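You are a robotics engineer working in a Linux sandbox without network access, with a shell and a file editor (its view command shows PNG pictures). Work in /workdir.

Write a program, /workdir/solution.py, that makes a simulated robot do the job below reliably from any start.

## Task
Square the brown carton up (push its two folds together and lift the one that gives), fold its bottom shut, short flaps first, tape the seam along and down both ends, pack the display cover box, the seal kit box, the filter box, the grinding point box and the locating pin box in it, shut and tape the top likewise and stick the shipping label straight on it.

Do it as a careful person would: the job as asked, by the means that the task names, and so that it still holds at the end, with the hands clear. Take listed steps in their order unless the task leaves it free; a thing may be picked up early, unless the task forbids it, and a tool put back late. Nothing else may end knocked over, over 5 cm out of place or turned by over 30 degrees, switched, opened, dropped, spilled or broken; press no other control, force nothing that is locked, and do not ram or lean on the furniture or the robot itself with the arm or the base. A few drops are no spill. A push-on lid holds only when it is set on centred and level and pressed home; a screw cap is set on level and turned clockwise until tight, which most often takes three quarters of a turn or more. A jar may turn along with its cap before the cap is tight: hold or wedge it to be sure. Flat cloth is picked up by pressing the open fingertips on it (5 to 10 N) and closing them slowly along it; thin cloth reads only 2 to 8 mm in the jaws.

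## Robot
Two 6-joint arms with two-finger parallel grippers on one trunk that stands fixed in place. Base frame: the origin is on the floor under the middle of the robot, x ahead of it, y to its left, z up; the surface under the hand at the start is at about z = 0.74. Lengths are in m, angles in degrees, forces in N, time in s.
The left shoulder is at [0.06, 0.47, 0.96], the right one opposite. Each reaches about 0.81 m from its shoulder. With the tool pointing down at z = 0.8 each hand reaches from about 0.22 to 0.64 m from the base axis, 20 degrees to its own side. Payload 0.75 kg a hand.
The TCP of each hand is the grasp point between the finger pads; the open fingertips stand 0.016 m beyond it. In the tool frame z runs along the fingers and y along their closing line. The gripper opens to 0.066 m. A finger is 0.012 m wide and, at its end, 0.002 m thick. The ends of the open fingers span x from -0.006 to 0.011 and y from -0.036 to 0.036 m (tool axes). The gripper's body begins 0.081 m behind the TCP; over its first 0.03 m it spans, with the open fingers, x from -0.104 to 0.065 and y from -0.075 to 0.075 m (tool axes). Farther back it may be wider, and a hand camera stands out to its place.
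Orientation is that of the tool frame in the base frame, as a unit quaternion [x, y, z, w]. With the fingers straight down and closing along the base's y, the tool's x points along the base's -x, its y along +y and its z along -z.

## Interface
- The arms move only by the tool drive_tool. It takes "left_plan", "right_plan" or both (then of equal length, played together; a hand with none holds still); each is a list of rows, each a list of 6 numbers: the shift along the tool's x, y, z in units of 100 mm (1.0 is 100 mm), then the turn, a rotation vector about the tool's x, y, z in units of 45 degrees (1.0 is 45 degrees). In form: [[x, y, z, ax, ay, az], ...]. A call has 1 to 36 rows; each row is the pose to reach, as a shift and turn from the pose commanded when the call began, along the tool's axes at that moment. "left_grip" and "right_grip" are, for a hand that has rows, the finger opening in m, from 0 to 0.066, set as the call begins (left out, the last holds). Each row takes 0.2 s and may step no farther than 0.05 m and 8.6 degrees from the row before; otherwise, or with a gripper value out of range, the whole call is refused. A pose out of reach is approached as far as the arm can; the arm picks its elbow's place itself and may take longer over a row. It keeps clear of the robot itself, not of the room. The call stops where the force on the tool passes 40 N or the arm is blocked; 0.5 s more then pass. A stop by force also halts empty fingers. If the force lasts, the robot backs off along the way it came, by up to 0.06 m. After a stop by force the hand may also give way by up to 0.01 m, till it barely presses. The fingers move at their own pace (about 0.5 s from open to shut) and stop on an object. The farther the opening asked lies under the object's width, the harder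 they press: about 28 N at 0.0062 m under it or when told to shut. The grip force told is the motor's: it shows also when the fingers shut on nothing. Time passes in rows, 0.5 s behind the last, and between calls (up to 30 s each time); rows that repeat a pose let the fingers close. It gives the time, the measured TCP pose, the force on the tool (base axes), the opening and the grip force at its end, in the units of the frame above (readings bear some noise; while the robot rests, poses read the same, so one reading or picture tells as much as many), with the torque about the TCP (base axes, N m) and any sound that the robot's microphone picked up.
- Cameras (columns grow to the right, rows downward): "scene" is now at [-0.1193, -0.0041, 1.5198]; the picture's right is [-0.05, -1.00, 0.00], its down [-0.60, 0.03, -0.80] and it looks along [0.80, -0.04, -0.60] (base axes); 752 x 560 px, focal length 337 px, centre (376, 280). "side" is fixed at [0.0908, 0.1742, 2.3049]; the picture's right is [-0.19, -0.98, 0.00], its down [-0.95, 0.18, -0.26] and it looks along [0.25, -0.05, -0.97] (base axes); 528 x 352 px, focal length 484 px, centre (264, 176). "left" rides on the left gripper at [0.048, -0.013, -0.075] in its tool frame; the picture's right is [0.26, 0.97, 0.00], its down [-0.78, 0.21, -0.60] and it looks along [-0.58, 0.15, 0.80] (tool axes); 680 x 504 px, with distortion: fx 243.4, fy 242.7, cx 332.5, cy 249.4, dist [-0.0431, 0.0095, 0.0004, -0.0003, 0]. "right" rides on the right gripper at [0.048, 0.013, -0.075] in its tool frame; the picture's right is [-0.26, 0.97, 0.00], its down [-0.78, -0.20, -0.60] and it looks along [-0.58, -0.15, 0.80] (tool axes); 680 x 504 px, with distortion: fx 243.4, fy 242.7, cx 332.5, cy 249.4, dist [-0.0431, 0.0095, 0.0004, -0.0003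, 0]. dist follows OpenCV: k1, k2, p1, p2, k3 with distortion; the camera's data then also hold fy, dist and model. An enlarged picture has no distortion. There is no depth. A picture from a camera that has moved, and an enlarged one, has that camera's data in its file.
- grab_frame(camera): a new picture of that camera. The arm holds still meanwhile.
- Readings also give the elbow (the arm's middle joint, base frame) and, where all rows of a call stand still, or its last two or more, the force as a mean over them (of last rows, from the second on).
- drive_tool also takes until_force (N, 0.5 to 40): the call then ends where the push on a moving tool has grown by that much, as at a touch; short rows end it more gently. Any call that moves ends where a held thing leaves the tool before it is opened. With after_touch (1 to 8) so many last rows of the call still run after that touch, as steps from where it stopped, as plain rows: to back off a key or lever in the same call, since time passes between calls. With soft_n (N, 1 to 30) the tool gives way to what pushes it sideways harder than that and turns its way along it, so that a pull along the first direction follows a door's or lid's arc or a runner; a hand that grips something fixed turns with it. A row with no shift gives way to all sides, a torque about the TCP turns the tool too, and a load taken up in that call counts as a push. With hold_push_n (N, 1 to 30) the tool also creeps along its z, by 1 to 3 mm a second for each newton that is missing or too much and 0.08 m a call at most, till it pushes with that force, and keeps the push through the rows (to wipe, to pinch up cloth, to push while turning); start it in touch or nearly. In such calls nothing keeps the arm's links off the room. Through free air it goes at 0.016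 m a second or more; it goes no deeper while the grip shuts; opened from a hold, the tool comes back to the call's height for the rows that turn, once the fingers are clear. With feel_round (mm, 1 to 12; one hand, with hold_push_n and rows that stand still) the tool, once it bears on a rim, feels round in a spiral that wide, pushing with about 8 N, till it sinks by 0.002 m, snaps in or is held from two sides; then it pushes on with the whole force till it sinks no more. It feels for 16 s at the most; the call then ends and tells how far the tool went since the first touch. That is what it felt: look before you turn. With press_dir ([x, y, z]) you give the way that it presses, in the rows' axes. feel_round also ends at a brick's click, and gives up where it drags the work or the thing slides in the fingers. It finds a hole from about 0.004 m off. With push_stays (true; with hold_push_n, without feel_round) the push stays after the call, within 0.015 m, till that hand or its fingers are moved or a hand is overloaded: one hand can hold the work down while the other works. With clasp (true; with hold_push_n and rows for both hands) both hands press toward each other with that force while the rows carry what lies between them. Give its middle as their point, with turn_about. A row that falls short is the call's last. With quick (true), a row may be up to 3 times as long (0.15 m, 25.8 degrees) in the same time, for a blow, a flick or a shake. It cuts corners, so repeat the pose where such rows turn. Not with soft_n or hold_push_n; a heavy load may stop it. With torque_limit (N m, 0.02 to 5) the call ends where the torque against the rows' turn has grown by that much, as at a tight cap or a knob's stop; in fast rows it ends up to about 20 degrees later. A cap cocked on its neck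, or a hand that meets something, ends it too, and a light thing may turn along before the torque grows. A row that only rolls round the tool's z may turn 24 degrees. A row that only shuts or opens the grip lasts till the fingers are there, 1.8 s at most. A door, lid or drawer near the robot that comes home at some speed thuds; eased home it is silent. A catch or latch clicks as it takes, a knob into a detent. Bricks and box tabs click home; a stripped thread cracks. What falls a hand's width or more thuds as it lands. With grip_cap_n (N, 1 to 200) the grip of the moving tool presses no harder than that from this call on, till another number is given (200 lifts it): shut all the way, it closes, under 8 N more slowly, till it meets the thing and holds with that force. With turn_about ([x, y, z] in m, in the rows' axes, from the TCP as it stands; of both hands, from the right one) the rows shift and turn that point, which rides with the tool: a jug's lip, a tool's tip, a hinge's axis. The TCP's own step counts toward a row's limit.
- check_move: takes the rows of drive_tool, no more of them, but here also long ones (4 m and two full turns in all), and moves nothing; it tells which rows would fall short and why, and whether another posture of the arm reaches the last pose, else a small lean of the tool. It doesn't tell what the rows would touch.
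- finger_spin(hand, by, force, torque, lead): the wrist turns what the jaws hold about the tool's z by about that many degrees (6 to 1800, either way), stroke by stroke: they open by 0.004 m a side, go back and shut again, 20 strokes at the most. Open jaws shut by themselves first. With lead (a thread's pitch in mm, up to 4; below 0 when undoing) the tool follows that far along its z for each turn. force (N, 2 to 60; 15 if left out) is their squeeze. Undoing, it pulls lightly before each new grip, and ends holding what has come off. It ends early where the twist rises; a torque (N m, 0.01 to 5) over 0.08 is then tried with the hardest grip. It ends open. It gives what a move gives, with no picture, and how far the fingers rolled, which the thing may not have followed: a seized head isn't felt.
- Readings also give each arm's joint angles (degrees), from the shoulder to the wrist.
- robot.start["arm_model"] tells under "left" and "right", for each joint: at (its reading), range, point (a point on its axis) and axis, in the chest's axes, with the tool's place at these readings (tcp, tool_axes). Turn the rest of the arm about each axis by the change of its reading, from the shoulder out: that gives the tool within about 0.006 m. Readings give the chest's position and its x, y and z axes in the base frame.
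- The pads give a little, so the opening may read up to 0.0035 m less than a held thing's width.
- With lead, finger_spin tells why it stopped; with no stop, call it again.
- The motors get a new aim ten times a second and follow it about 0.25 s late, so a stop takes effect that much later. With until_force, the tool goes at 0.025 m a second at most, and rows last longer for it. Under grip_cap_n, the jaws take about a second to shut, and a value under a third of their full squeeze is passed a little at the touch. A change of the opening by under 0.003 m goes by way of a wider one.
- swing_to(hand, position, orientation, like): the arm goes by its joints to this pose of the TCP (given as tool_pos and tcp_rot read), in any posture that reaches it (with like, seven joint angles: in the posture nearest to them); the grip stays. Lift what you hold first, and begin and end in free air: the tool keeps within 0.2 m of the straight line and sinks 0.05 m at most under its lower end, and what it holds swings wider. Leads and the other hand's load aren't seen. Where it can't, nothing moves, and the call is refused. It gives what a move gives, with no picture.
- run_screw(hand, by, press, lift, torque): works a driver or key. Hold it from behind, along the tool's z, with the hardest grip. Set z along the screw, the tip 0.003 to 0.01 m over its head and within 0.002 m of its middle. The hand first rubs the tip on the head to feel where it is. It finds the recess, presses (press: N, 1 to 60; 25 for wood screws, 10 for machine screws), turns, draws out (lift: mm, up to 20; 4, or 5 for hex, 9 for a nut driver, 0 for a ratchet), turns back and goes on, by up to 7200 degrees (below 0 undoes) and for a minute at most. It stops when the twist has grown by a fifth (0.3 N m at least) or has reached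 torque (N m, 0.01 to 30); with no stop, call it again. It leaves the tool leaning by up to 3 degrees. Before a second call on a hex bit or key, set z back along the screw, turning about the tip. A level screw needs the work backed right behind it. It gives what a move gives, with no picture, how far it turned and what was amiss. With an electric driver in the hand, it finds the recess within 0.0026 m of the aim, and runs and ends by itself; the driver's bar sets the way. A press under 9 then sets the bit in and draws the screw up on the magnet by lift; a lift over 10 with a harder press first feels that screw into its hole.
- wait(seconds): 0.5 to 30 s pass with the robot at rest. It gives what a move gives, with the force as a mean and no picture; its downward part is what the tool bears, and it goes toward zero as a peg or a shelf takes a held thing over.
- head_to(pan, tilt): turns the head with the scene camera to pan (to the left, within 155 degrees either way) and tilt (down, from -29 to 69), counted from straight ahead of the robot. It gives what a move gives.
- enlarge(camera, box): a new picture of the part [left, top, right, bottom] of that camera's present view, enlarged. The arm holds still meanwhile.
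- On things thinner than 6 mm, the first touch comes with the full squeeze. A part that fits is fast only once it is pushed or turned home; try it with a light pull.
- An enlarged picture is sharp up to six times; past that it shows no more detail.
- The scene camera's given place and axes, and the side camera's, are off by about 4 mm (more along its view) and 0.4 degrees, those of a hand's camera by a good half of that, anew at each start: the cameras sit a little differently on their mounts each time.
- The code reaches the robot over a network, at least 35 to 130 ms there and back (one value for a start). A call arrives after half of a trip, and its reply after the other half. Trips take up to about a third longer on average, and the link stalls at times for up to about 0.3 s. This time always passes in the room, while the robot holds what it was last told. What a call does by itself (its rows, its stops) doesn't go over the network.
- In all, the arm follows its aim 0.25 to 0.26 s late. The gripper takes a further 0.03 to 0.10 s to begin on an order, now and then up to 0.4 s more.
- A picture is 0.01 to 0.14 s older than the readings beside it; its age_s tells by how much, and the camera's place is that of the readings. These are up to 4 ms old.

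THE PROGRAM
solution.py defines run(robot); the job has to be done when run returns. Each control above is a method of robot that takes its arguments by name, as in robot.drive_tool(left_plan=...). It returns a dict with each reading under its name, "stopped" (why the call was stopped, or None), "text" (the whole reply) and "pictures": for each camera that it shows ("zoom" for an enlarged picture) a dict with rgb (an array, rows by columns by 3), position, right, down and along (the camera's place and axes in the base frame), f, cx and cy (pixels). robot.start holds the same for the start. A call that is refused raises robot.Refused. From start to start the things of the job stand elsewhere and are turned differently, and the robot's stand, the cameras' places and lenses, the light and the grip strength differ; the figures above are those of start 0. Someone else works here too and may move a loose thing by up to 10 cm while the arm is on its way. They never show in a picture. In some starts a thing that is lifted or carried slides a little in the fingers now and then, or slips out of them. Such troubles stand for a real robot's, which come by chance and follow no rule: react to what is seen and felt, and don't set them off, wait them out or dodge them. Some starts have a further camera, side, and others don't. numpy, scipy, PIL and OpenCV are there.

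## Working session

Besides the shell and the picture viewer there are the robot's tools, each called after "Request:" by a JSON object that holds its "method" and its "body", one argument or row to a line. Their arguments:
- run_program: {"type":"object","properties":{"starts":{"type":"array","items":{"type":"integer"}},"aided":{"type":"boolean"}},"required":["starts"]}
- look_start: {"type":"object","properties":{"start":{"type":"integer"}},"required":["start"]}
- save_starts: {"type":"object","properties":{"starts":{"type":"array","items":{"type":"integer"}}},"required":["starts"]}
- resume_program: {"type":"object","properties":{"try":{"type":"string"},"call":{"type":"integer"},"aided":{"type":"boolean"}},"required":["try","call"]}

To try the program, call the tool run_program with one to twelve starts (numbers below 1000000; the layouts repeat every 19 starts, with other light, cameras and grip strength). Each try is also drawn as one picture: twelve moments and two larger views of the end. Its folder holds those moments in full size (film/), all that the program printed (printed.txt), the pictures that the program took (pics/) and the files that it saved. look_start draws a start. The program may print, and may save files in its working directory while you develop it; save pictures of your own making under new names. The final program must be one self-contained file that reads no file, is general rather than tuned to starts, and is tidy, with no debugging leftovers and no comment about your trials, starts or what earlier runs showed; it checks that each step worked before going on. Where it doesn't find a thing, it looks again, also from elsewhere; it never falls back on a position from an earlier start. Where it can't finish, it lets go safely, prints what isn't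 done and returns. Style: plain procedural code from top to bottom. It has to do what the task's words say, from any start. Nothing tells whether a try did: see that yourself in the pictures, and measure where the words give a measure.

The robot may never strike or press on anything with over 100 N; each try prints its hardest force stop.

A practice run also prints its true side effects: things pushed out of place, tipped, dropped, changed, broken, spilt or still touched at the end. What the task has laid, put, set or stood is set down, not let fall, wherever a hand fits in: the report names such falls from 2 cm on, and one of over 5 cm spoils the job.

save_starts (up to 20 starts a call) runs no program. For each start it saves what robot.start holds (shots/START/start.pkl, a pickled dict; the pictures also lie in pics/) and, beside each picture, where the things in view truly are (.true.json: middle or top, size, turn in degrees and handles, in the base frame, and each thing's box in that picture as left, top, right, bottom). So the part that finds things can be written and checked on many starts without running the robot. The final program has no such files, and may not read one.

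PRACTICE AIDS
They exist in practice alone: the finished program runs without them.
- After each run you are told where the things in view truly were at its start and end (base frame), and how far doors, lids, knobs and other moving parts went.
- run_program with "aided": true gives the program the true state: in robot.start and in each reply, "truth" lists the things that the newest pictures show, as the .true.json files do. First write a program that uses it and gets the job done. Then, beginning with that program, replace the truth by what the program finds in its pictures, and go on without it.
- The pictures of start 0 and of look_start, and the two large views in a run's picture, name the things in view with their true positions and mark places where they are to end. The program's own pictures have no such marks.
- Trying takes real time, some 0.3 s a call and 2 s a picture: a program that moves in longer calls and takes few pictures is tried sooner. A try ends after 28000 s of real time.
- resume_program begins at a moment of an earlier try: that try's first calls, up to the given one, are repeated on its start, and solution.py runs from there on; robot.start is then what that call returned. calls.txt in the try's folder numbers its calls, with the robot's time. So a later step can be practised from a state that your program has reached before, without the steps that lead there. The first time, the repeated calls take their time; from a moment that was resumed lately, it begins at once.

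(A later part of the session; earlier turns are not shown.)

```bash
cd /workdir; cat src/c_see.py
```

```text
# ---------------------------------------------------------------- seeing
# A shape is a function from rows of parameters to edges (row, edge, end, xyz) and panels (row, panel, corner, xyz).

def project(picture, points):
    rays = np.asarray(points) - picture["position"]
    sideways = np.stack([rays @ picture["right"], rays @ picture["down"]], axis=-1)
    return vec(picture["cx"], picture["cy"]) + picture["f"] * sideways / np.maximum(rays @ picture["along"], 0.01)[..., None]


def on_plane(picture, pixels, height):
    """The points at that height which the pixels show."""
    sideways = (np.asarray(pixels, float) + 0.5 - vec(picture["cx"], picture["cy"])) / picture["f"]
    rays = picture["along"] + sideways @ np.array([picture["right"], picture["down"]])
    return picture["position"] + rays * ((height - picture["position"][2]) / rays[..., 2:])


def displaced(picture, shift, turn):
    axes = turn @ np.column_stack([picture["right"], picture["down"], picture["along"]])
    return dict(picture, position=picture["position"] + shift, right=axes[:, 0], down=axes[:, 1], along=axes[:, 2])


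def remounted(picture, error):
    """The picture with its camera shifted and turned by error, which is in the camera's axes."""
    axes = np.column_stack([picture["right"], picture["down"], picture["along"]])
    return displaced(picture, axes @ error[:3], Rotation.from_rotvec(axes @ error[3:], degrees=True).as_matrix())


def overview():
    picture = remounted(call("grab_frame", camera="scene")["pictures"]["scene"], state["camera error"])
    state["view"] = dict(picture, rgb=None, size=vec(*picture["rgb"].shape[1::-1]))
    return picture


def enlarged(camera, box):
    return call("enlarge", camera=camera, box=np.round(box).astype(int).tolist())["pictures"]["zoom"]


def look_at(point, radius):
    """An enlarged scene picture of that much room round a point."""
    view, size = state["view"], state["view"]["size"]
    half = min(view["f"] * radius / ((point - view["position"]) @ view["along"]), size[1] / 2) * size / size[1]
    middle = np.clip(project(view, point), half, size - half)
    return remounted(enlarged("scene", np.r_[middle - half, middle + half]), state["camera error"])


def hand_view(hand, part):
    """A part of a hand camera's view, given in shares of its size, free of distortion."""
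    picture = enlarged(hand, vec(*part) * np.tile(state["picture size"][hand], 2))
    read, true = read_pose(hand), measured(hand)
    turn = true[1] @ read[1].T
    return displaced(picture, true[0] + turn @ (picture["position"] - read[0]) - picture["position"], turn)


def colours(picture):
    """Hue in degrees from -60 to 300, saturation and brightness."""
    hue, saturation, value = cv2.split(cv2.cvtColor(cv2.GaussianBlur(np.float32(picture["rgb"] / 255), (0, 0), 1), cv2.COLOR_RGB2HSV))
    return (hue + 60) % 360 - 60, saturation, value


def arm_pixels(picture):
    _, saturation, value = colours(picture)
    grey = (saturation * value < 0.07) & (value < 0.6)
    return ndimage.binary_dilation(ndimage.binary_opening(grey, iterations=4), iterations=6)


def painted(picture, paint):
    hue, saturation, value = colours(picture)
    if paint == "white":
        return (saturation < 0.2) & (value > 0.5)
    low, high, least = {"red": (-20, 14, 0.4), "wood": (22, 42, 0.25), "tape": (22, 40, 0.68), "yellow": (40, 65, 0.6),
                        "green": (110, 165, 0.3), "blue": (205, 240, 0.4)}[paint]
    return (hue > low) & (hue < high) & (saturation > least) & (value > 0.12)


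def blobs(mask, least):
    """The pixels (column, row) of each patch of a mask, largest first; thin gaps are bridged."""
    labels, count = ndimage.label(ndimage.binary_dilation(mask))
    found = [np.argwhere((labels[window] == i + 1) & mask[window])[:, ::-1] + (window[1].start, window[0].start)
             for i, window in enumerate(ndimage.find_objects(labels))]
    return sorted((pixels for pixels in found if len(pixels) >= least), key=len, reverse=True)


def edge_field(picture, ignore=None, faint=0.05):
    """Per pixel, a complex number: how clear an edge is, at twice the angle of its normal."""
    light = cv2.GaussianBlur(np.log(np.float32(picture["rgb"]) + 20), (0, 0), 1.3)
    light = light + 1.5 * (light - light.mean(axis=2, keepdims=True))
    slope = cv2.Sobel(light, -1, 1, 0, scale=1 / 8) + 1j * cv2.Sobel(light, -1, 0, 1, scale=1 / 8)
    field = (slope ** 2).mean(axis=2)
    strength = np.sqrt(abs(field)) + 1e-6
    field = field / (strength * (strength + faint))
    return field if ignore is None else field * ~ignore


def spread_along(ends, count=10):
    share = ((np.arange(count) + 0.5) / count)[:, None]
    return ends[..., :1, :] * (1 - share) + ends[..., 1:, :] * share


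def in_sight(eye, points, panels):
    """Which points no panel hides; the panels are parallelograms."""
    corner, u, v = panels[:, 0], panels[:, 1] - panels[:, 0], panels[:, 3] - panels[:, 0]
    to_panel = np.linalg.inv(np.stack([u, v, np.cross(u, v)], axis=-1))
    start = np.einsum("pij,pj->pi", to_panel, eye - corner)
    way = np.einsum("pij,...j->...pi", to_panel, points - eye)
    share = -start[:, 2] / (way[..., 2] + 1e-12)
    hit = start[:, :2] + share[..., None] * way[..., :2]
    return ~((share > 0) & (share < 0.993) & (abs(hit - 0.5) < 0.499).all(axis=-1)).any(axis=-1)


def edge_support(picture, field, edges):
    """How well the picture shows each piece of each edge, and the pieces' lengths in pixels."""
    ends = project(picture, edges)
    way = (ends[..., 1, :] - ends[..., 0, :]) @ np.array([1, 1j])
    pixels = np.float32(spread_along(ends) - 0.5)
    found = cv2.remap(field, pixels.reshape(len(ends), -1, 2), None, cv2.INTER_LINEAR).reshape(pixels.shape)
    twice = -(way / (abs(way) + 1e-9)) ** 2
    return found[..., 0] * twice.real[..., None] + found[..., 1] * twice.imag[..., None], abs(way)[..., None]


def fit(picture, field, shape, guess, spread, blurs=(7, 3.5, 1.8), rows=240, rounds=22):
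    """The parameters, within spread of the guess, at which a shape's edges match the picture; and how well."""
    guess, spread, random = np.asarray(guess, float), np.asarray(spread, float), np.random.default_rng(0)
    crowd, best = random.uniform(-1, 1, (rows, len(guess))), np.zeros(len(guess))
    for blur in blurs:
        blurred = cv2.GaussianBlur(np.float32(np.dstack([field.real, field.imag])), (0, 0), blur)
        edges, panels = shape((guess + best * spread)[None])
        shown = (abs(spread_along(project(picture, edges)) / field.shape[::-1] - 0.5) < 0.5).all(axis=-1)
        weights = edge_support(picture, blurred, edges)[1] * in_sight(picture["position"], spread_along(edges[0]), panels[0]) * shown

        def merit(rows):
            support = edge_support(picture, blurred, shape(guess + rows * spread)[0])[0]
            return (support * weights).sum(axis=(1, 2)) / weights.sum() - 0.004 * (rows ** 2).sum(axis=1)

        crowd = np.clip(crowd + random.normal(0, 0.01 * blur, crowd.shape), -1, 1)
        merits = merit(crowd)
        for _ in range(rounds):
            leader = crowd[random.choice(np.argsort(-merits)[:rows // 8], rows)]
            pull, mix = random.uniform(0.3, 1, (2, rows, 1))
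            trial = crowd + pull * (leader - crowd) + 0.6 * mix * (random.permutation(crowd) - random.permutation(crowd))
            trial = np.clip(np.where(random.random(crowd.shape) < 0.85, trial, crowd), -1, 1)
            tried = merit(trial)
            crowd[tried > merits], merits = trial[tried > merits], np.maximum(tried, merits)
        best = crowd[merits.argmax()].copy()
    return guess + best * spread, merits.max()


def panel(middle, u, v):
    return np.stack([middle - u - v, middle + u - v, middle + u + v, middle - u + v], axis=-2)


def outlined(panels):
    panels = np.stack(panels, axis=1)
    return np.stack([panels, np.roll(panels, 1, axis=2)], axis=3).reshape(len(panels), -1, 2, 3), panels


def levels(degrees):
    return cos(degrees) * X + sin(degrees) * Y


# ---------------------------------------------------------------- getting ready

HEAD_POSES = ((0, 48), (18, 42), (-18, 54))
# Where each hand shows its shut fingertips to the scene camera: x, distance from the middle, z, azimuth, pitch.
SHOWINGS = ((0.32, 0.41, 0.9, 0, 90), (0.28, 0.38, 0.92, 60, 20), (0.26, 0.35, 0.98, 60, 40), (0.28, 0.12, 1.04, 120, 50),
            (0.37, 0.14, 0.92, 140, 50), (0.46, 0.12, 0.9, 90, 90), (0.46, 0.12, 0.9, 90, 50), (0.43, 0.13, 0.91, 30, 20),
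            (0.31, 0.33, 0.94, 0, 15))
ZERO_ERROR_SIZE, CAMERA_ERROR_SIZE = vec(1.5, 0.4, 0.3, 3.5, 1, 0), vec(0.003, 0.003, 0.006, 0.3, 0.3, 0.3)


def turn_head(pan, tilt):
    call("head_to", pan=pan, tilt=tilt)
    return overview()


def search(name, find):
    """What find returns, looking again from other head poses while that is None."""
    found = find()
    if found is None:
        for head in HEAD_POSES[1:]:
            turn_head(*head)
            found = find()
            if found is not None:
                break
        turn_head(*HEAD_POSES[0])
    if found is None:
        raise Trouble(f"the {name} is not to be seen")
    return found


def tip_pixel(picture, hand):
    """Where the picture shows the dark wedge of the shut fingers end, or None."""
    tip, (_, saturation, value), reach = fingertip(hand), colours(picture), 70
    dark = (value < 0.55 * np.percentile(value, 80)) & (saturation * value < 0.12)
    wedge = np.array([(x * thick, y * wide, -back) for back, thick, wide in ((0, 0.002, 0.001), (0.02, 0.007, 0.008))
                      for x in (-1, 1) for y in (-1, 1)])
    corners = project(picture, tip + wedge @ measured(hand)[1].T) - project(picture, tip)
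    behind, offsets = unit(corners[4:].mean(axis=0)), np.dstack(np.mgrid[-reach:reach + 1, -reach:reach + 1][::-1])
    near = offsets @ behind < (corners[4:] @ behind).min()
    inside = near & (cv2.fillConvexPoly(np.zeros(near.shape), cv2.convexHull(np.int32(np.round(corners + reach))), 1) > 0)
    halo = near & ndimage.binary_dilation(inside, iterations=9) & ~inside
    match = cv2.filter2D(np.float32(dark), -1, np.float32(inside / inside.sum() - halo / halo.sum()), borderType=cv2.BORDER_CONSTANT)
    _, best, _, pixel = cv2.minMaxLoc(match)
    if best < 0.65:
        return None
    pixels = np.argwhere(dark)[:, ::-1]
    pixels = pixels[np.linalg.norm(pixels - pixel, axis=1) < 18]
    return pixels[pixels @ behind < (pixels @ behind).min() + 4].mean(axis=0) + 0.5


def show_tip(hand, x, aside, z, azimuth, pitch):
    tip, ahead = vec(x, SIDE[hand] * aside, z), aim(-SIDE[hand] * azimuth, pitch)[:, 2]
    line = np.cross(ahead, tip - state["view"]["position"])
    swing(hand, min((tip_at(tip, frame(ahead, side * line)) for side in (-1, 1)), key=lambda each: abs(inverse(hand, each)[5])))


def calibrate():
    """Find the joints' zero errors and the scene camera's mounting error from where the fingertips are seen."""
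    sights = []
    move(left=wanted("left"), right=wanted("right"), left_grip=0, right_grip=0)
    for showing in SHOWINGS:
        for hand in HANDS:
            show_tip(hand, *showing)
        wait(0.5)
        for hand in HANDS:
            picture = look_at(fingertip(hand), 0.08)
            pixel = tip_pixel(picture, hand)
            if pixel is not None:
                sights.append((hand, joint_angles(hand), picture, pixel))

    def errors(row):
        return dict(zip(HANDS, row[:12].reshape(2, 6) * ZERO_ERROR_SIZE)), row[12:] * CAMERA_ERROR_SIZE

    def misses(row):
        zeros, camera = errors(row)
        for hand, q, picture, pixel in sights:
            tip = tip_of(forward(hand, q + zeros[hand]))
            yield (project(remounted(picture, camera), tip) - pixel) * np.linalg.norm(tip - picture["position"]) / picture["f"]

    def residuals(row, scale):
        return np.r_[np.ravel([miss / 0.0012 / np.sqrt(1 + np.linalg.norm(miss) / scale) for miss in misses(row)]), row]

    row = optimize.least_squares(residuals, np.zeros(18), args=(0.003,), max_nfev=12).x
    sights = [sight for sight, miss in zip(sights, misses(row)) if np.linalg.norm(miss) < 0.006]
    if min(sum(sight[0] == hand for sight in sights) for hand in HANDS) < 4:
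        raise Trouble("the fingertips are not to be seen")
    row = optimize.least_squares(residuals, row, args=(0.02,), max_nfev=8).x
    zeros, state["camera error"] = errors(row)
    note('calib', len(sights), zeros, state["camera error"], np.round(1000 * np.linalg.norm(list(misses(row)), axis=1), 1))
    for hand in HANDS:
        state[hand]["zero error"] = zeros[hand]


def get_ready():
    park()
    turn_head(*HEAD_POSES[0])
    calibrate()
    park()
    find_table(overview())
    survey()


def find_table(picture):
    """The corners of the wooden top, as far as the picture shows it."""
    points = on_plane(picture, blobs(ndimage.binary_opening(painted(picture, "wood"), iterations=3), 1)[0], TABLE)
    state["table"] = cv2.boxPoints(cv2.minAreaRect(np.float32(points[points[:, 0] < 0.6, :2])))


def table_edge(y):
    """The x of the table's near edge."""
    near = state["table"][np.argsort(state["table"][:, 0])[:2]]
    return np.polyval(np.polyfit(near[:, 1], near[:, 0], 1), y)


def on_table(point):
    return table_edge(point[1]) - 0.03 < point[0] < 0.9 and state["table"][:, 1].min() < point[1] < state["table"][:, 1].max()


# ---------------------------------------------------------------- finding boxes and the label

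COMPASS = levels(np.arange(0, 360, 15)[:, None])[:, :2]
CORNERS = np.array([(x, y, z) for x in (-0.5, 0.5) for y in (-0.5, 0.5) for z in (0, 1)])


def fit_block(picture, pixels, size, floor):
    """The misfit in m, place and heading at which a block of that size best fills a patch of pixels."""
    extent = ((pixels + 0.5) @ COMPASS.T).max(axis=0) + 0.3
    start = on_plane(picture, (pixels.min(axis=0) + pixels.max(axis=0)) / 2, floor + size[2] / 2)
    scale = np.linalg.norm(start - picture["position"]) / picture["f"]

    def misfit(row):
        corners = vec(row[0], row[1], floor) + CORNERS * size @ rot(Z, 1000 * row[2]).T
        return ((project(picture, corners) @ COMPASS.T).max(axis=0) - extent) * scale

    fits = [optimize.least_squares(misfit, (start[0], start[1], yaw / 1000), loss="soft_l1", f_scale=0.001, max_nfev=25)
            for yaw in (0, 45, 90, 135)]
    best = min(fits, key=lambda result: result.cost)
    return abs(best.fun).mean(), vec(best.x[0], best.x[1], 0), level(1000 * best.x[2])


def blocks_in(picture, paint, size, floor):
    """The patches of that paint which may be a block of that size, the likeliest first: misfit, place and heading."""
    found = []
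    for pixels in blobs(ndimage.binary_opening(painted(picture, paint)), 30)[:25]:
        points = on_plane(picture, pixels, floor + size[2] / 2)
        if 0.6 < np.linalg.norm(np.ptp(points, axis=0)) / np.linalg.norm(size) < 2 and on_table(points.mean(axis=0)):
            found.append(fit_block(picture, pixels, size, floor))
    return sorted((each for each in found if each[0] < 0.012), key=lambda each: each[0])


# ---------------------------------------------------------------- finding the carton

def carton_panels(middle, along, across, up, upper_flaps, lower_flaps=True):
    """Walls and flaps; upper_flaps holds the angles of the far, near, left and right one."""
    long, short, panels = (LENGTH - CARD) / 2, (WIDTH - CARD) / 2, []
    sides = ((along, long, across, short, SHORT_FLAP), (-along, long, across, short, SHORT_FLAP),
             (across, short, along, long, LONG_FLAP), (-across, short, along, long, LONG_FLAP))
    for (out, away, side, half, flap), angle in zip(sides, upper_flaps):
        wall, way = middle + away * out, cos(angle) * up - sin(angle) * out
        panels += [panel(wall, half * side, HEIGHT / 2 * up),
                   panel(wall + (HEIGHT / 2 + flap - LONG_FLAP) * up + LONG_FLAP / 2 * way, (half - 0.002) * side, LONG_FLAP / 2 * way)]
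        if lower_flaps:
            panels.append(panel(wall - (HEIGHT + flap) / 2 * up, (half - 0.002) * side, flap / 2 * up))
    return panels


def flat_carton(rows):
    """Parameters as for lying_carton: the upper layer's outline, slots and creases."""
    x, y, yaw = rows.T[..., None]
    along = levels(yaw)
    middle, deep = x * X + y * Y + (TABLE + 0.008) * Z, np.cross(Z, along)
    spans = ((-0.036, 0.076), (0.152, 0.11))
    return outlined([panel(middle + ahead * along + away * deep, half * along, length * deep)
                     for ahead, half in spans for away, length in ((-0.089, 0.038), (0.089, 0.038))]
                    + [panel(middle + 0.075 * along, 0.187 * along, 0.05 * deep)])


def lying_carton(rows):
    """Parameters: the middle of the wall that it lies on, that wall's heading, and how far it is erected."""
    x, y, yaw, erected = rows.T[..., None]
    along = levels(yaw)
    across = cos(erected) * along + sin(erected) * Z
    middle = x * X + y * Y + (TABLE + CARD / 2) * Z + (WIDTH - CARD) / 2 * across
    return outlined(carton_panels(middle, along, across, np.cross(along, Z), (0, 0, 0, 0)))


def standing_carton(on_flaps):
    """Parameters: the middle, the heading, how far it is out of square, and the upper flaps' angles."""
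    def shape(rows):
        x, y, yaw, skew, *flaps = rows.T[..., None]
        middle = x * X + y * Y + (TABLE + HEIGHT / 2 + on_flaps * LONG_FLAP) * Z
        return outlined(carton_panels(middle, levels(yaw), levels(yaw + 90 + skew), Z + 0 * x, flaps, on_flaps))
    return shape


def match(shape, point, radius, guess, spread, least, carton=True):
    """Look at a point and fit a shape there; None if it does not match."""
    picture = look_at(point, radius)
    ignore = arm_pixels(picture) | (carton & ndimage.binary_dilation(painted(picture, "white"), iterations=6))
    found, merit = fit(picture, edge_field(picture, ignore), shape, guess, spread)
    note('match', found, round(merit, 3)); sketch(picture, shape, found)
    return found if merit > least else None


def find_slots(picture):
    """The flat carton's place and heading, roughly, from the two dark slots between its flaps."""
    grid = np.stack([*np.mgrid[0.1:0.8:0.002, -0.2:0.35:0.002], np.full((350, 275), TABLE + 0.008)], axis=-1)
    light = np.log(np.float32(picture["rgb"][..., 0]) + 20)
    dark = np.minimum(cv2.morphologyEx(light, cv2.MORPH_BLACKHAT, np.ones((1, 11))), 0.5) * ~painted(picture, "white")
    dark = cv2.remap(cv2.GaussianBlur(dark, (0, 0), 1.5), np.float32(project(picture, grid) - 0.5), None, cv2.INTER_LINEAR)
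    found = []
    for yaw in range(-124, -55, 2):
        def seen(spots):
            steps = np.round(np.outer(spots, level(yaw + 90)[:2]) / 0.002).astype(int)
            return np.mean([np.roll(dark, -step, axis=(0, 1)) for step in steps], axis=0)
        slot, between = np.linspace(0.055, 0.115, 9), np.linspace(-0.04, 0.04, 9)
        merit = np.minimum(seen(slot), seen(-slot)) - 0.7 * seen(between)
        found.append((merit.max(), *(grid.reshape(-1, 3)[merit.argmax()] - 0.041 * level(yaw))[:2], yaw))
    note('slots', np.round(max(found), 3))
    return max(found)[1:]


def find_flat_carton():
    rough = find_slots(look_at(vec(0.42, 0.05, TABLE), 0.3))
    middle = vec(*rough[:2], TABLE) + WIDTH / 2 * level(rough[2])
    found = match(flat_carton, middle, 0.2, rough, (0.012, 0.008, 3), 0.15)
    return None if found is None else (vec(*found[:2], 0), level(found[2]))


def find_lying_carton(middle, along):
    """The middle and heading of the wall that it lies on, and how far it is erected; or None."""
    for erected, spread, least in ((92, (0.03, 0.045, 10, 9), 0.24), (70, (0.07, 0.11, 18, 60), 0.2)):
        found = match(lying_carton, middle + (TABLE + 0.06) * Z, 0.24, (*middle[:2], heading(along), erected), spread, least)
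        if found is not None:
            return vec(*found[:2], 0), level(found[2]), found[3]
    return None


def find_carton(flaps, centre=None, along=None, leeway=25):
    """Look at the standing carton and note its middle and heading. Returns the angles of the upper flaps."""
    centre, along = state["carton"] if centre is None else (centre, along)
    shape, point = standing_carton(state["bottom up"]), centre + (top_height() - 0.03) * Z

    def find():
        for radius, place, turn, least in ((0.19, 0.025, 12, 0.165), (0.28, 0.12, 35, 0.18)):
            found = match(shape, point, radius, (*centre[:2], heading(along), 0, *flaps), (place, place, turn, 10, *[leeway] * 4), least)
            if found is not None:
                return found
        return None

    found = search("carton", find)
    state["carton"] = vec(*found[:2], 0), level(found[2] + found[3] / 3)
    return found[4:]


def top_height():
    return TABLE + HEIGHT + state["bottom up"] * LONG_FLAP


# ---------------------------------------------------------------- finding the tape gun
# Gun axes: u from the handle to the roller, v toward the roll's side, w along the roller.

ROLL, ROLL_RADIUS, CORE_RADIUS, TAPE_WIDTH = vec(0.127, 0.022, 0), 0.054, 0.0375, 0.048
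ROLLER, ROLLER_RADIUS = vec(0.232, -0.037, 0), 0.012
GUN_HEIGHT = TABLE + 0.029              # of its middle plane as it lies


def gun_outline(eye):
    """Edges and hiding panels of the gun in its own frame, as seen from eye."""
    edges, panels, face = [], [], TAPE_WIDTH / 2 * Z

    def arc(centre, radius, middle, sweep, count):
        points = centre + radius * levels(middle + np.linspace(-sweep, sweep, count + 1)[:, None])
        edges.extend(zip(points[:-1], points[1:]))
        return points

    for centre, radius, end, count in ((ROLL, ROLL_RADIUS, face, 12), (ROLLER, ROLLER_RADIUS, 1.1 * face, 5)):
        facing = heading(eye - centre)
        rim = arc(centre - face, radius, facing, 87, count)
        arc(centre + end, radius, facing, *((180, 2 * count) if eye[2] > end[2] else (87, count)))
        edges += [(point, point + 2 * face) for point in rim[[0, -1]]]
        panels.append(panel(centre, 0.95 * radius * level(facing + 90), face))
        panels += [panel(centre + face, 0.93 * radius * level(turn), 0.25 * radius * level(turn + 90)) for turn in range(0, 180, 30)]
    arc(ROLL + face, CORE_RADIUS, 0, 180, 24)
    edges += [(vec(u, v, w), vec(u + 0.028, v, w)) for u in (-0.06, -0.032, -0.004, 0.024) for v in (-0.0115, 0.0115) for w in (-0.015, 0.015)
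              if (v * (eye[1] - v) > 0) != (w * (eye[2] - w) > 0)]
    leaves, meets = ROLL + ROLL_RADIUS * level(27), ROLLER - ROLLER_RADIUS * level(27)
    edges += [(leaves + side * face, meets + side * face) for side in (-1, 1)]
    panels.append(panel((leaves + meets) / 2, (meets - leaves) / 2, 0.95 * face))
    return np.array(edges), np.array(panels)


def gun_at(picture, origin, axes, pivot, basis=np.eye(3), hiding=np.zeros((0, 4, 3))):
    """Parameters, in the axes of basis: a shift, and a turn about pivot (a point of the gun) in degrees."""
    edges, panels = gun_outline(axes.T @ (picture["position"] - origin))

    def shape(rows):
        turns = Rotation.from_rotvec(rows[:, 3:] @ basis.T, degrees=True).as_matrix() @ axes
        places = (origin + axes @ pivot + rows[:, :3] @ basis.T)[:, None, None]
        moved = [places + (points - pivot) @ turns.transpose(0, 2, 1)[:, None] for points in (edges, panels)]
        return moved[0], np.concatenate([moved[1], np.broadcast_to(hiding, (len(rows), *hiding.shape))], axis=1)
    return shape
```

```bash
cd /workdir; cat src/d_turn.py src/e_flaps.py; grep -E "^match|MARK|^ C=" runs/079_start22/log.txt | sed -n '/MARK short/,/MARK gun/p' | cut -c1-150
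```

```text
# ---------------------------------------------------------------- turning the carton between both hands

CLAMP_OPENING, CLAMP_FORCE = 0.03, 10


def clamp(centre, across, half, line, lift, force=0.0, gap=0.0):
    """Both hands' open fingertips on opposite walls, set in a row along line, wrists raised by lift."""
    poses = {}
    for hand in HANDS:
        inward = -SIDE[hand] * across
        axes = frame(inward, SIDE[hand] * line)
        axes = axes @ rot(Y, lift)
        lead = max(edge * axes[:, 0] @ inward for edge in (-0.004, 0.004))
        poses[hand] = tip_at(centre - inward * (half + lead + gap), axes, force * inward)
    return poses


def take_between(hold):
    """Come down on both sides and close in; hold gives the poses for a force and a gap."""
    apart = hold(0, 0.025)
    for hand in HANDS:
        swing(hand, shifted(apart[hand], 0.1 * Z))
    move_both([apart], left_grip=CLAMP_OPENING, right_grip=CLAMP_OPENING)
    settle(*HANDS)
    return move_both([hold(0, 0), hold(CLAMP_FORCE, 0)], step=0.008)


def release_between(hold):
    move_both([hold(0, 0), hold(0, 0.03)], step=0.01)
    move_both([{hand: shifted(wanted(hand), 0.14 * Z + 0.04 * SIDE[hand] * Y) for hand in HANDS}])


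def work_place(y):
    """Where the carton is taped: as near as the table's edge allows."""
    return vec(np.clip(table_edge(y) + 0.105, 0.38, 0.44), y, 0)


def stand_bottom_up():
    """From lying on a long wall to standing on its open top flaps."""
    def hold(place, along, angle, force, gap=0.0):
        return clamp(place, -along, LENGTH / 2, rot(-along, angle) @ np.cross(Z, along), 30 * cos(angle), force, gap)

    (middle, along), goal, off_middle = state["carton"], work_place(0), 0.005
    start = middle + (TABLE + WIDTH / 2) * Z - off_middle * np.cross(Z, along)
    end = goal + (TABLE + LONG_FLAP + HEIGHT / 2 + off_middle) * Z
    take_between(lambda force, gap: hold(start, along, 0, force, gap)); see('clamped')
    move_both([hold(start + 0.04 * Z, along, 0, CLAMP_FORCE)]
              + [hold(end + 0.05 * Z, -Y, angle, CLAMP_FORCE) for angle in range(0, 91, 10)], step=0.02); see('turned')
    move_both([hold(end - 0.003 * Z, -Y, 90, CLAMP_FORCE)], step=0.008)
    release_between(lambda force, gap: hold(end - 0.003 * Z, -Y, 90, force, gap))
    state["bottom up"] = True
    find_carton((0, 0, 0, 0), goal, -Y); cart()


def turn_by_flap(goal, goal_along):
    """Slide the carton round by its upright right flap."""
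    centre, along = state["carton"]
    across = np.cross(Z, along)
    start = tip_at(centre - (WIDTH - CARD) / 2 * across + (top_height() + 0.035) * Z, rot(across, 15) @ frame(-Z, across))
    swing("right", shifted(start, 0.08 * Z))
    move(right=start, right_grip=0.045)
    settle("right")
    grip("right", 0)
    turn = wrap(heading(goal_along) - heading(along))
    move(right=[turned(start, centre, rot(Z, share * turn), share * (goal - centre)) for share in np.linspace(0, 1, 9)[1:]], step=0.02, turn=5)
    settle("right"); rep('yawed', 'right')
    grip("right", 0.045)
    shift("right", 0.08 * Z)
    state["carton"] = goal, goal_along


def turn_over(goal, goal_along):
    """From standing on its open top flaps to standing on its taped bottom."""
    def hold(place, along, angle, force, gap=0.0):
        across = np.cross(Z, along)
        return clamp(place, across, WIDTH / 2, rot(across, 20 - angle) @ -along, -30 * cos(angle), force, gap)

    (centre, along), off_middle = state["carton"], 0.018
    start, end = centre + (TABLE + LONG_FLAP + HEIGHT / 2 - off_middle) * Z, goal + (TABLE + HEIGHT / 2 + off_middle) * Z
    air = (centre + goal) / 2 + (TABLE + 0.19) * Z
    take_between(lambda force, gap: hold(start, along, 0, force, gap)); see('clamped')
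    move_both([hold(start + 0.04 * Z, along, 0, CLAMP_FORCE)]
              + [hold(air, level(-5), angle, CLAMP_FORCE) for angle in range(0, 181, 10)]
              + [hold(end + 0.03 * Z, goal_along, 180, CLAMP_FORCE)], step=0.02); see('over')
    move_both([hold(end - 0.003 * Z, goal_along, 180, CLAMP_FORCE)], step=0.006)
    release_between(lambda force, gap: hold(end - 0.003 * Z, goal_along, 180, force, gap))
    state["bottom up"] = False
    find_carton((0, 0, 0, 0), goal, goal_along); cart()


# ---------------------------------------------------------------- flaps
# A flap's angle is 0 upright, 90 shut, and below 0 opened outward.

FLAP_FORCE = 2.8                        # what a crease resists with, at the fingertips


def flap_point(hinge, out, angle, radius, clearance):
    """A point at radius along a flap, by clearance off its outer face."""
    return hinge + radius * (cos(angle) * Z - sin(angle) * out) + clearance * (cos(angle) * out + sin(angle) * Z)


def leaning(out, tilt, line):
    """Fingers down, closing along line, with the wrist tilted toward out."""
    return rot(np.cross(Z, out), tilt) @ frame(-Z, line)


def on_flaps(middle, out, half, angle, radius, clearance, tilts, force=0.0, swerve=(0, 0)):
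    """Both hands' shut fingertips at two opposite flaps; out points to the left hand's, middle lies between the hinges."""
    poses = {}
    for hand, tilt, turn in zip(HANDS, np.broadcast_to(tilts, 2), swerve):
        outward = SIDE[hand] * out
        hinge = middle + outward * (half - CARD / 2)
        way = rot(Z, turn) @ outward
        axes = leaning(way, tilt, easy_line(hand, hinge, way))
        push = -force * (cos(angle) * outward + sin(angle) * Z)
        poses[hand] = within_reach(hand, tip_at(flap_point(hinge, outward, angle, radius, clearance), axes, push))
    return poses


def raised(poses, by):
    return {hand: within_reach(hand, shifted(target, by * Z)) for hand, target in poses.items()}


def come_down(poses, height, left_grip=0.0, right_grip=0.0):
    for hand in HANDS:
        swing(hand, raised(poses, height)[hand])
    move_both([poses], left_grip=left_grip, right_grip=right_grip)
    settle(*HANDS)


def fold_short_flaps(centre, along, top, tilts):
    """Bend both far in, so that they spring back to about level."""
    middle = centre + (top - 1.5 * CARD) * Z

    def at(angle, clearance=0.004, force=FLAP_FORCE):
        tilt = [np.interp(angle, [0, 60, 155], [start, start - 5, 8]) for start in tilts]
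        return on_flaps(middle + np.interp(angle, [0, 60, 100], [0.004, 0.006, 0.002]) * Z, -along, LENGTH / 2, angle,
                        np.interp(angle, [60, 90, 155], [0.05, 0.047, 0.044]), clearance, tilt, force)

    come_down(at(0, 0.035, 0), 0.07)
    move_both([at(0, force=0), at(20), at(40)], step=0.012)
    settle(*HANDS)
    move_both([at(60), at(80)], step=0.012)
    settle(*HANDS)
    move_both([at(angle) for angle in (100, 115, 130, 145, 158)], step=0.012); see('155')
    wait(15)
    move_both([at(angle, force=0) for angle in (130, 100, 70)] + [raised(at(70, force=0), 0.1)])


def spread_long_flaps(centre, along):
    middle = centre + (TABLE + HEIGHT - CARD / 2) * Z

    def at(angle, clearance=-0.006):
        return on_flaps(middle, np.cross(Z, along), WIDTH / 2, angle, 0.055, clearance, np.interp(angle, [-60, 0], [15, 32]))

    come_down(at(0, -0.035), 0.08)
    move_both([at(angle) for angle in range(0, -121, -15)], step=0.015)
    wait(3)
    move_both([at(angle) for angle in (-90, -60, -40)] + [raised(at(-40), 0.1)])


def fold_long_flaps(centre, along, top, start):
    """Shut both from the angle start, and leave the left hand pressing on both."""
    across = np.cross(Z, along)
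    middle = centre + (top - CARD / 2) * Z

    def at(angle, radius=0.05, force=FLAP_FORCE):
        return on_flaps(middle + np.interp(angle, [-60, 0, 90], [0, 0.006, 0]) * Z, across, WIDTH / 2, angle, radius, 0.0055, 45,
                        force, (10, 40))

    come_down(at(start - 35, 0.09 if start else 0.06, 0), 0.09)
    move_both([at(angle) for angle in np.linspace(start, 90, 2 + int(90 - start) // 15)] + [at(90, force=7)], step=0.015); see('90')
    axes, point = aim(heading(along) - 35, 63), centre + top * Z - 0.075 * along
    move(left=[shifted(at(90)["left"], 0.008 * Z), tip_at(point + 0.025 * across + 0.014 * Z, axes)], step=0.015)
    move(left=[tip_at(point + 0.014 * Z, axes), tip_at(point + 0.003 * Z, axes, -14 * Z)], left_grip=0.066, step=0.008)
    move(right=[shifted(at(90)["right"], 0.03 * Z), shifted(at(90)["right"], 0.1 * Z - 0.1 * Y)])
MARK short 115 t 160.8
match [  0.3799  -0.0291 -22.652   -2.2341  88.0958  87.5181  -0.3735  -1.8786] 0.264
 C=([0.349, -0.095, 0.866], -24.0, 90) Fbf=88.6 bbf=90.3 btf=1.2 bw=91.4 lbf=90.0 lw=88.6 rbf=90.2 rw=88.6
MARK shutting the bottom 132 t 189.2
 C=([0.349, -0.095, 0.866], -24.0, 90) Fbf=88.6 bbf=90.3 btf=1.2 bw=91.4 lbf=90.0 lw=88.6 rbf=90.2 rw=88.6
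match [  0.3564  -0.0259 -11.397    3.4176  89.9886  90.0405  90.0763  90.2531] 0.185
match [-0.0034  0.0009  0.      0.      0.      1.9538] 0.469
MARK gun 145 t 209.2
```

```bash
cd /workdir; cat src/d_square.py src/c_things.py
```

```text
# ---------------------------------------------------------------- squaring up

FORK = 0.03                             # the right hand's opening round the fold that gives
HINGE_HEIGHT = 0.0087                   # of that fold in the flat carton


def at_folds(middle, along, erected, stance, force=0.0, gap=0.0, rise=0.0):
    """The left fingertips at the fold that stays down and the right hand's outer one at the fold that rises."""
    away, wall = np.cross(Z, along), cos(erected) * along + sin(erected) * Z
    aside, leans = stance
    middle = middle + aside * away + TABLE * Z
    low = middle - (LENGTH / 2 + gap) * along + np.interp(erected, (17, 36, 60), (0.001, 0.004, 0.006)) * Z
    corner = middle + (LENGTH / 2 - CARD) * along + (CARD + rise) * Z + (0.15 + gap) * wall
    push = force * (unit(low - corner) if erected < 85 else -wall)
    left, right = (rot(along, lean * np.interp(erected, (45, 82), (1, 0))) @ rot(away, np.interp(erected, (20, 82), tilts)) @ frame(-Z, -along)
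                   for lean, tilts in zip(leans, ((-29, -35), (20, 30))))
    return {"left": tip_at(low, left, -push - np.interp(erected, (17, 26), (2, 0)) * Z * (force > 0)),
            "right": tip_at(corner + FORK / 2 * right[:, 1], right, push)}


def choose_stance(middle, along):
    """Where along the folds to push and how to lean each hand, so that both keep clear of other things."""
    def cost(hand, aside, lean):
        target = at_folds(middle, along, 2, (aside, (lean, lean)), gap=0.012)[hand]
        room = clearance(target, hull(FORK * (hand == "right")), blocks)
        return (abs(lean) / 10 + 50 * abs(aside) + 1000 * max(0.02 - room, 0) + max(28 - inverse(hand, target)[4], 0) / 2
                + 200 * max(wrist_reach(hand, target) - REACH, 0))

    blocks, stances = obstacles(), []
    for aside in (0, -0.015, 0.015, -0.03, 0.03):
        best = [min((cost(hand, aside, lean), lean) for lean in range(-30, 31, 5)) for hand in HANDS]
        stances.append((best[0][0] + best[1][0], (aside, (best[0][1], best[1][1]))))
    note('stance', min(stances))
    return min(stances)[1]


def crack_open(middle, along, stance, rise):
    """Push the flat carton's folds together and lift the right one. It gives only if pushed right at its hinges.

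    Returns by how much the fingertips came together."""
    def span():
        return np.linalg.norm(fingertip("left") - fingertip("right"))

    apart = at_folds(middle, along, 2, stance, gap=0.011)
    come_down(raised(apart, 0.012), 0.1, right_grip=FORK)
    move(left=shifted(apart["left"], -0.002 * Z), right=shifted(apart["right"], -(HINGE_HEIGHT + 0.002) * Z), step=0.004)
    rise += fingertip("right")[2] - (tip_of(apart["right"])[2] - HINGE_HEIGHT) - 0.0017; rep('table'); note('rise', rise)
    move(left=shifted(measured("left"), 0.002 * Z), right=at_folds(middle, along, 2, stance, gap=0.007, rise=rise)["right"], step=0.006)
    settle(*HANDS, tolerance=0.0005); rep('hinge')
    middle = middle + 0.007 * along
    move(left=[shifted(wanted("left"), 0.018 * along), shifted(wanted("left"), 0.022 * along, 4 * along)], step=0.005); rep('touch')
    move_both([at_folds(middle, along, 2, stance, 8, rise=rise)], step=0.005)
    flat = span(); rep('pinch')
    for angle, force in ((12, 8), (14, 13), (17, 18), (26, 16), (36, 12)):
        move_both([at_folds(middle, along, angle, stance, force)], step=0.012); note(angle, round(1000 * (flat - span())))
        if flat - span() > 0.03:
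            break
    closed = flat - span()
    if not 0.01 < closed < 0.03:
        move_both([at_folds(middle, along, 6, stance, 5 * (closed < 0.03)), raised(apart, 0.006), raised(apart, 0.1)], step=0.015)
    return closed


def erect(middle, along, stance):
    """Raise the right fold further and bend the carton past square, so that it springs back to square."""
    end = work_place(-0.005)

    def at(angle, force):
        share = np.interp(angle, (36, 82), (0, 1))
        return at_folds(middle + share * (end - middle), unit(along + share ** 2 * (-Y - along)), angle, stance, force)

    move_both([at(angle, force) for angle, force in ((45, 8), (55, 7), (65, 6), (75, 6), (82, 6))], step=0.015); rep(82)
    move(right=at(85, 6)["right"], step=0.015)
    move(left=[shifted(wanted("left"), vec(0, 0.02, 0.03)), shifted(wanted("left"), vec(0, 0.1, 0.2))])
    move(right=[at(angle, 6)["right"] for angle in (95, 105, 115, 125, 133)], step=0.015); see(133)
    wait(12)
    move(right=[at(angle, force)["right"] for angle, force in ((120, 4), (105, 3), (88, 2))], step=0.02); see(88)
    shift("right", 0.08 * (Z - Y))
    return end - 0.03 * Y


def square_up():
    rise = 0.0
    for _ in range(6):
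        middle, along = search("carton", find_flat_carton)
        stance = choose_stance(middle, along)
        closed = crack_open(middle, along, stance, rise)
        if 0.01 < closed < 0.03:
            break
        rise += 0.0013 if closed < 0.03 else -0.002
        park()
    else:
        raise Trouble("the carton does not open")
    end = erect(middle + 0.007 * along, along, stance)
    middle, along, erected = search("carton", lambda: find_lying_carton(end, -Y)); cart()
    if abs(erected - 90) > 12:
        raise Trouble("the carton does not stay square")
    state["carton"] = middle, along


# ---------------------------------------------------------------- the loose things

# name: paint, size, hand, place in the carton (along, across), and whether it lies on the first box
BOXES = {
    "display cover box": ("white", vec(0.110, 0.058, 0.024), "left", (0.0, 0.0), False),
    "seal kit box": ("green", vec(0.050, 0.050, 0.025), "left", (0.068, 0.015), False),
    "filter box": ("yellow", vec(0.060, 0.036, 0.036), "left", (0.0, 0.033), True),
    "grinding point box": ("red", vec(0.055, 0.045, 0.022), "left", (-0.068, 0.015), False),
    "locating pin box": ("blue", vec(0.055, 0.040, 0.028), "right", (0.0, -0.034), True),
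}
LABEL, FEEDER_TOP = vec(0.114, 0.076, 0.0005), 0.815


def block_shape(size, floor):
    """Parameters: the middle and the heading."""
    def shape(rows):
        x, y, yaw = rows.T[..., None]
        u, v, w = size[0] / 2 * levels(yaw), size[1] / 2 * levels(yaw + 90), size[2] / 2 * Z + 0 * x
        middle = x * X + y * Y + floor * Z + w
        return outlined([panel(middle + w, u, v)] + [panel(middle + side * out, across, w) for out, across in ((u, v), (v, u))
                                                     for side in (-1, 1) if size[2] > 0.01])
    return shape


def find_block(paint, size, floor, picture):
    """Place and heading of a block, from a picture of the table and a closer look; or None."""
    found = []
    for _, place, along in blocks_in(picture, paint, size, floor)[:3]:
        near = look_at(place + floor * Z, 0.12)
        for _, spot, along in blocks_in(near, paint, size, floor):
            if np.linalg.norm(spot - place) < 0.04:
                row, merit = fit(near, edge_field(near), block_shape(size, floor), (*spot[:2], heading(along)),
                                 (0.02, 0.02, 14), rows=100, rounds=14)
                note('block', paint, row, round(merit, 2)); sketch(near, block_shape(size, floor), row)
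                found.append((merit, vec(*row[:2], 0), level(row[2])))
                break
        if found and found[-1][0] > 0.42:
            break
    best = max(found, key=lambda each: each[0], default=None)
    return best[1:] if best and best[0] > 0.28 else None


def find_box(name, picture=None):
    return find_block(*BOXES[name][:2], TABLE, picture or overview())


def find_label(picture=None):
    found = find_block("white", LABEL, FEEDER_TOP, picture or overview())
    return found and (found[0], found[1] * np.sign(found[1][0]))


def find_gun(picture=None):
    """The middle of the lying gun's handle and the way to its roller, or None."""
    picture = picture or overview()
    reds = [on_plane(picture, pixels, GUN_HEIGHT + 0.02) for pixels in blobs(ndimage.binary_opening(painted(picture, "red")), 30)]
    reds = [(points.mean(axis=0) * (1, 1, 0), sorted(cv2.minAreaRect(np.float32(points[:, :2]))[1])) for points in reds]
    for hub in (middle for middle, sides in reds if 0.055 < sides[0] and sides[1] < 0.095 and on_table(middle)):
        for handle in (middle for middle, sides in reds if sides[1] > 0.09 and 0.08 < np.linalg.norm(middle - hub) < 0.17):
            yaw = heading(hub - handle) - heading(ROLL)
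            lying = gun_at(picture, hub - rot(Z, yaw) @ ROLL + GUN_HEIGHT * Z, rot(Z, yaw), ROLL)
            found = match(lying, (hub + handle) / 2 + TABLE * Z, 0.17, np.zeros(6), (0.015, 0.015, 0, 0, 0, 12), 0.2, carton=False)
            if found is not None:
                return hub + found[:3] - rot(Z, yaw + found[5]) @ ROLL, level(yaw + found[5])
    return None


def survey():
    picture = overview()
    state["things"] = {name: find_box(name, picture) or search(name, lambda: find_box(name)) for name in BOXES}
    state["things"]["label"] = find_label(picture) or search("label", find_label)
    state["things"]["gun"] = state["gun's place"] = find_gun(picture) or search("tape gun", find_gun)


def block(centre, along, length, width, top):
    """Something that stands on the table, for the hand to keep clear of."""
    return centre[:2], np.array([along[:2], np.cross(Z, along)[:2]]), vec(length, width) / 2, top


def obstacles(but=None):
    blocks = []
    for name, (place, along) in state["things"].items():
        if name == "label" and but != name:
            blocks.append(block(place + 0.02 * along, along, 0.15, 0.12, FEEDER_TOP))
        elif name == "gun":
            blocks += [block(place + rot(Z, heading(along)) @ vec(0.155, 0.012, 0), along, 0.17, 0.125, TABLE + 0.06),
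                       block(place, along, 0.13, 0.024, TABLE + 0.047)]
        elif name != but:
            blocks.append(block(place, along, *BOXES[name][1] + TABLE * Z))
    return blocks


def hull(width):
    """Points on the hand in the tool frame, with the fingers that far apart."""
    points = []
    for back in np.linspace(0, 0.09, 7):
        for x in (-min(0.006 + 0.36 * back, 0.026), min(0.011 + 0.46 * back, 0.034)):
            points += [(x, side * (width / 2 + min(0.003 + 0.3 * back, 0.022)), back) for side in (-1, 1)]
    points += [(x, y, back) for x in (-0.028, 0.028) for y in np.linspace(-0.075, 0.075, 7) for back in (0.097, 0.125)]
    points += [(x, y, back) for y in (-0.024, 0.024)
               for x, back in ((-0.065, 0.105), (-0.085, 0.1), (-0.104, 0.113), (-0.1, 0.15), (0.05, 0.08), (0.065, 0.09),
                               (0.06, 0.12), (0.04, 0.16), (0.04, 0.22), (-0.04, 0.22))]
    return np.array(points) * vec(1, 1, -1) + TIP[2] * Z


def clearance(target, points, blocks):
    points = target[0] + points @ target[1].T
    least = points[:, 2].min() - TABLE + 0.02
    for centre, axes, half, top in blocks:
        out = np.column_stack([abs((points[:, :2] - centre) @ axes.T) - half, points[:, 2] - top])
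        least = min(least, (np.linalg.norm(np.maximum(out, 0), axis=1) + np.minimum(out.max(axis=1), 0)).min())
    return least


def feasible(hand, target):
    q = inverse(hand, target)
    return wrist_reach(hand, target) < REACH and (q > JOINT_LOW + 8).all() and (q < JOINT_HIGH - 8).all() and q[4] > 12
```

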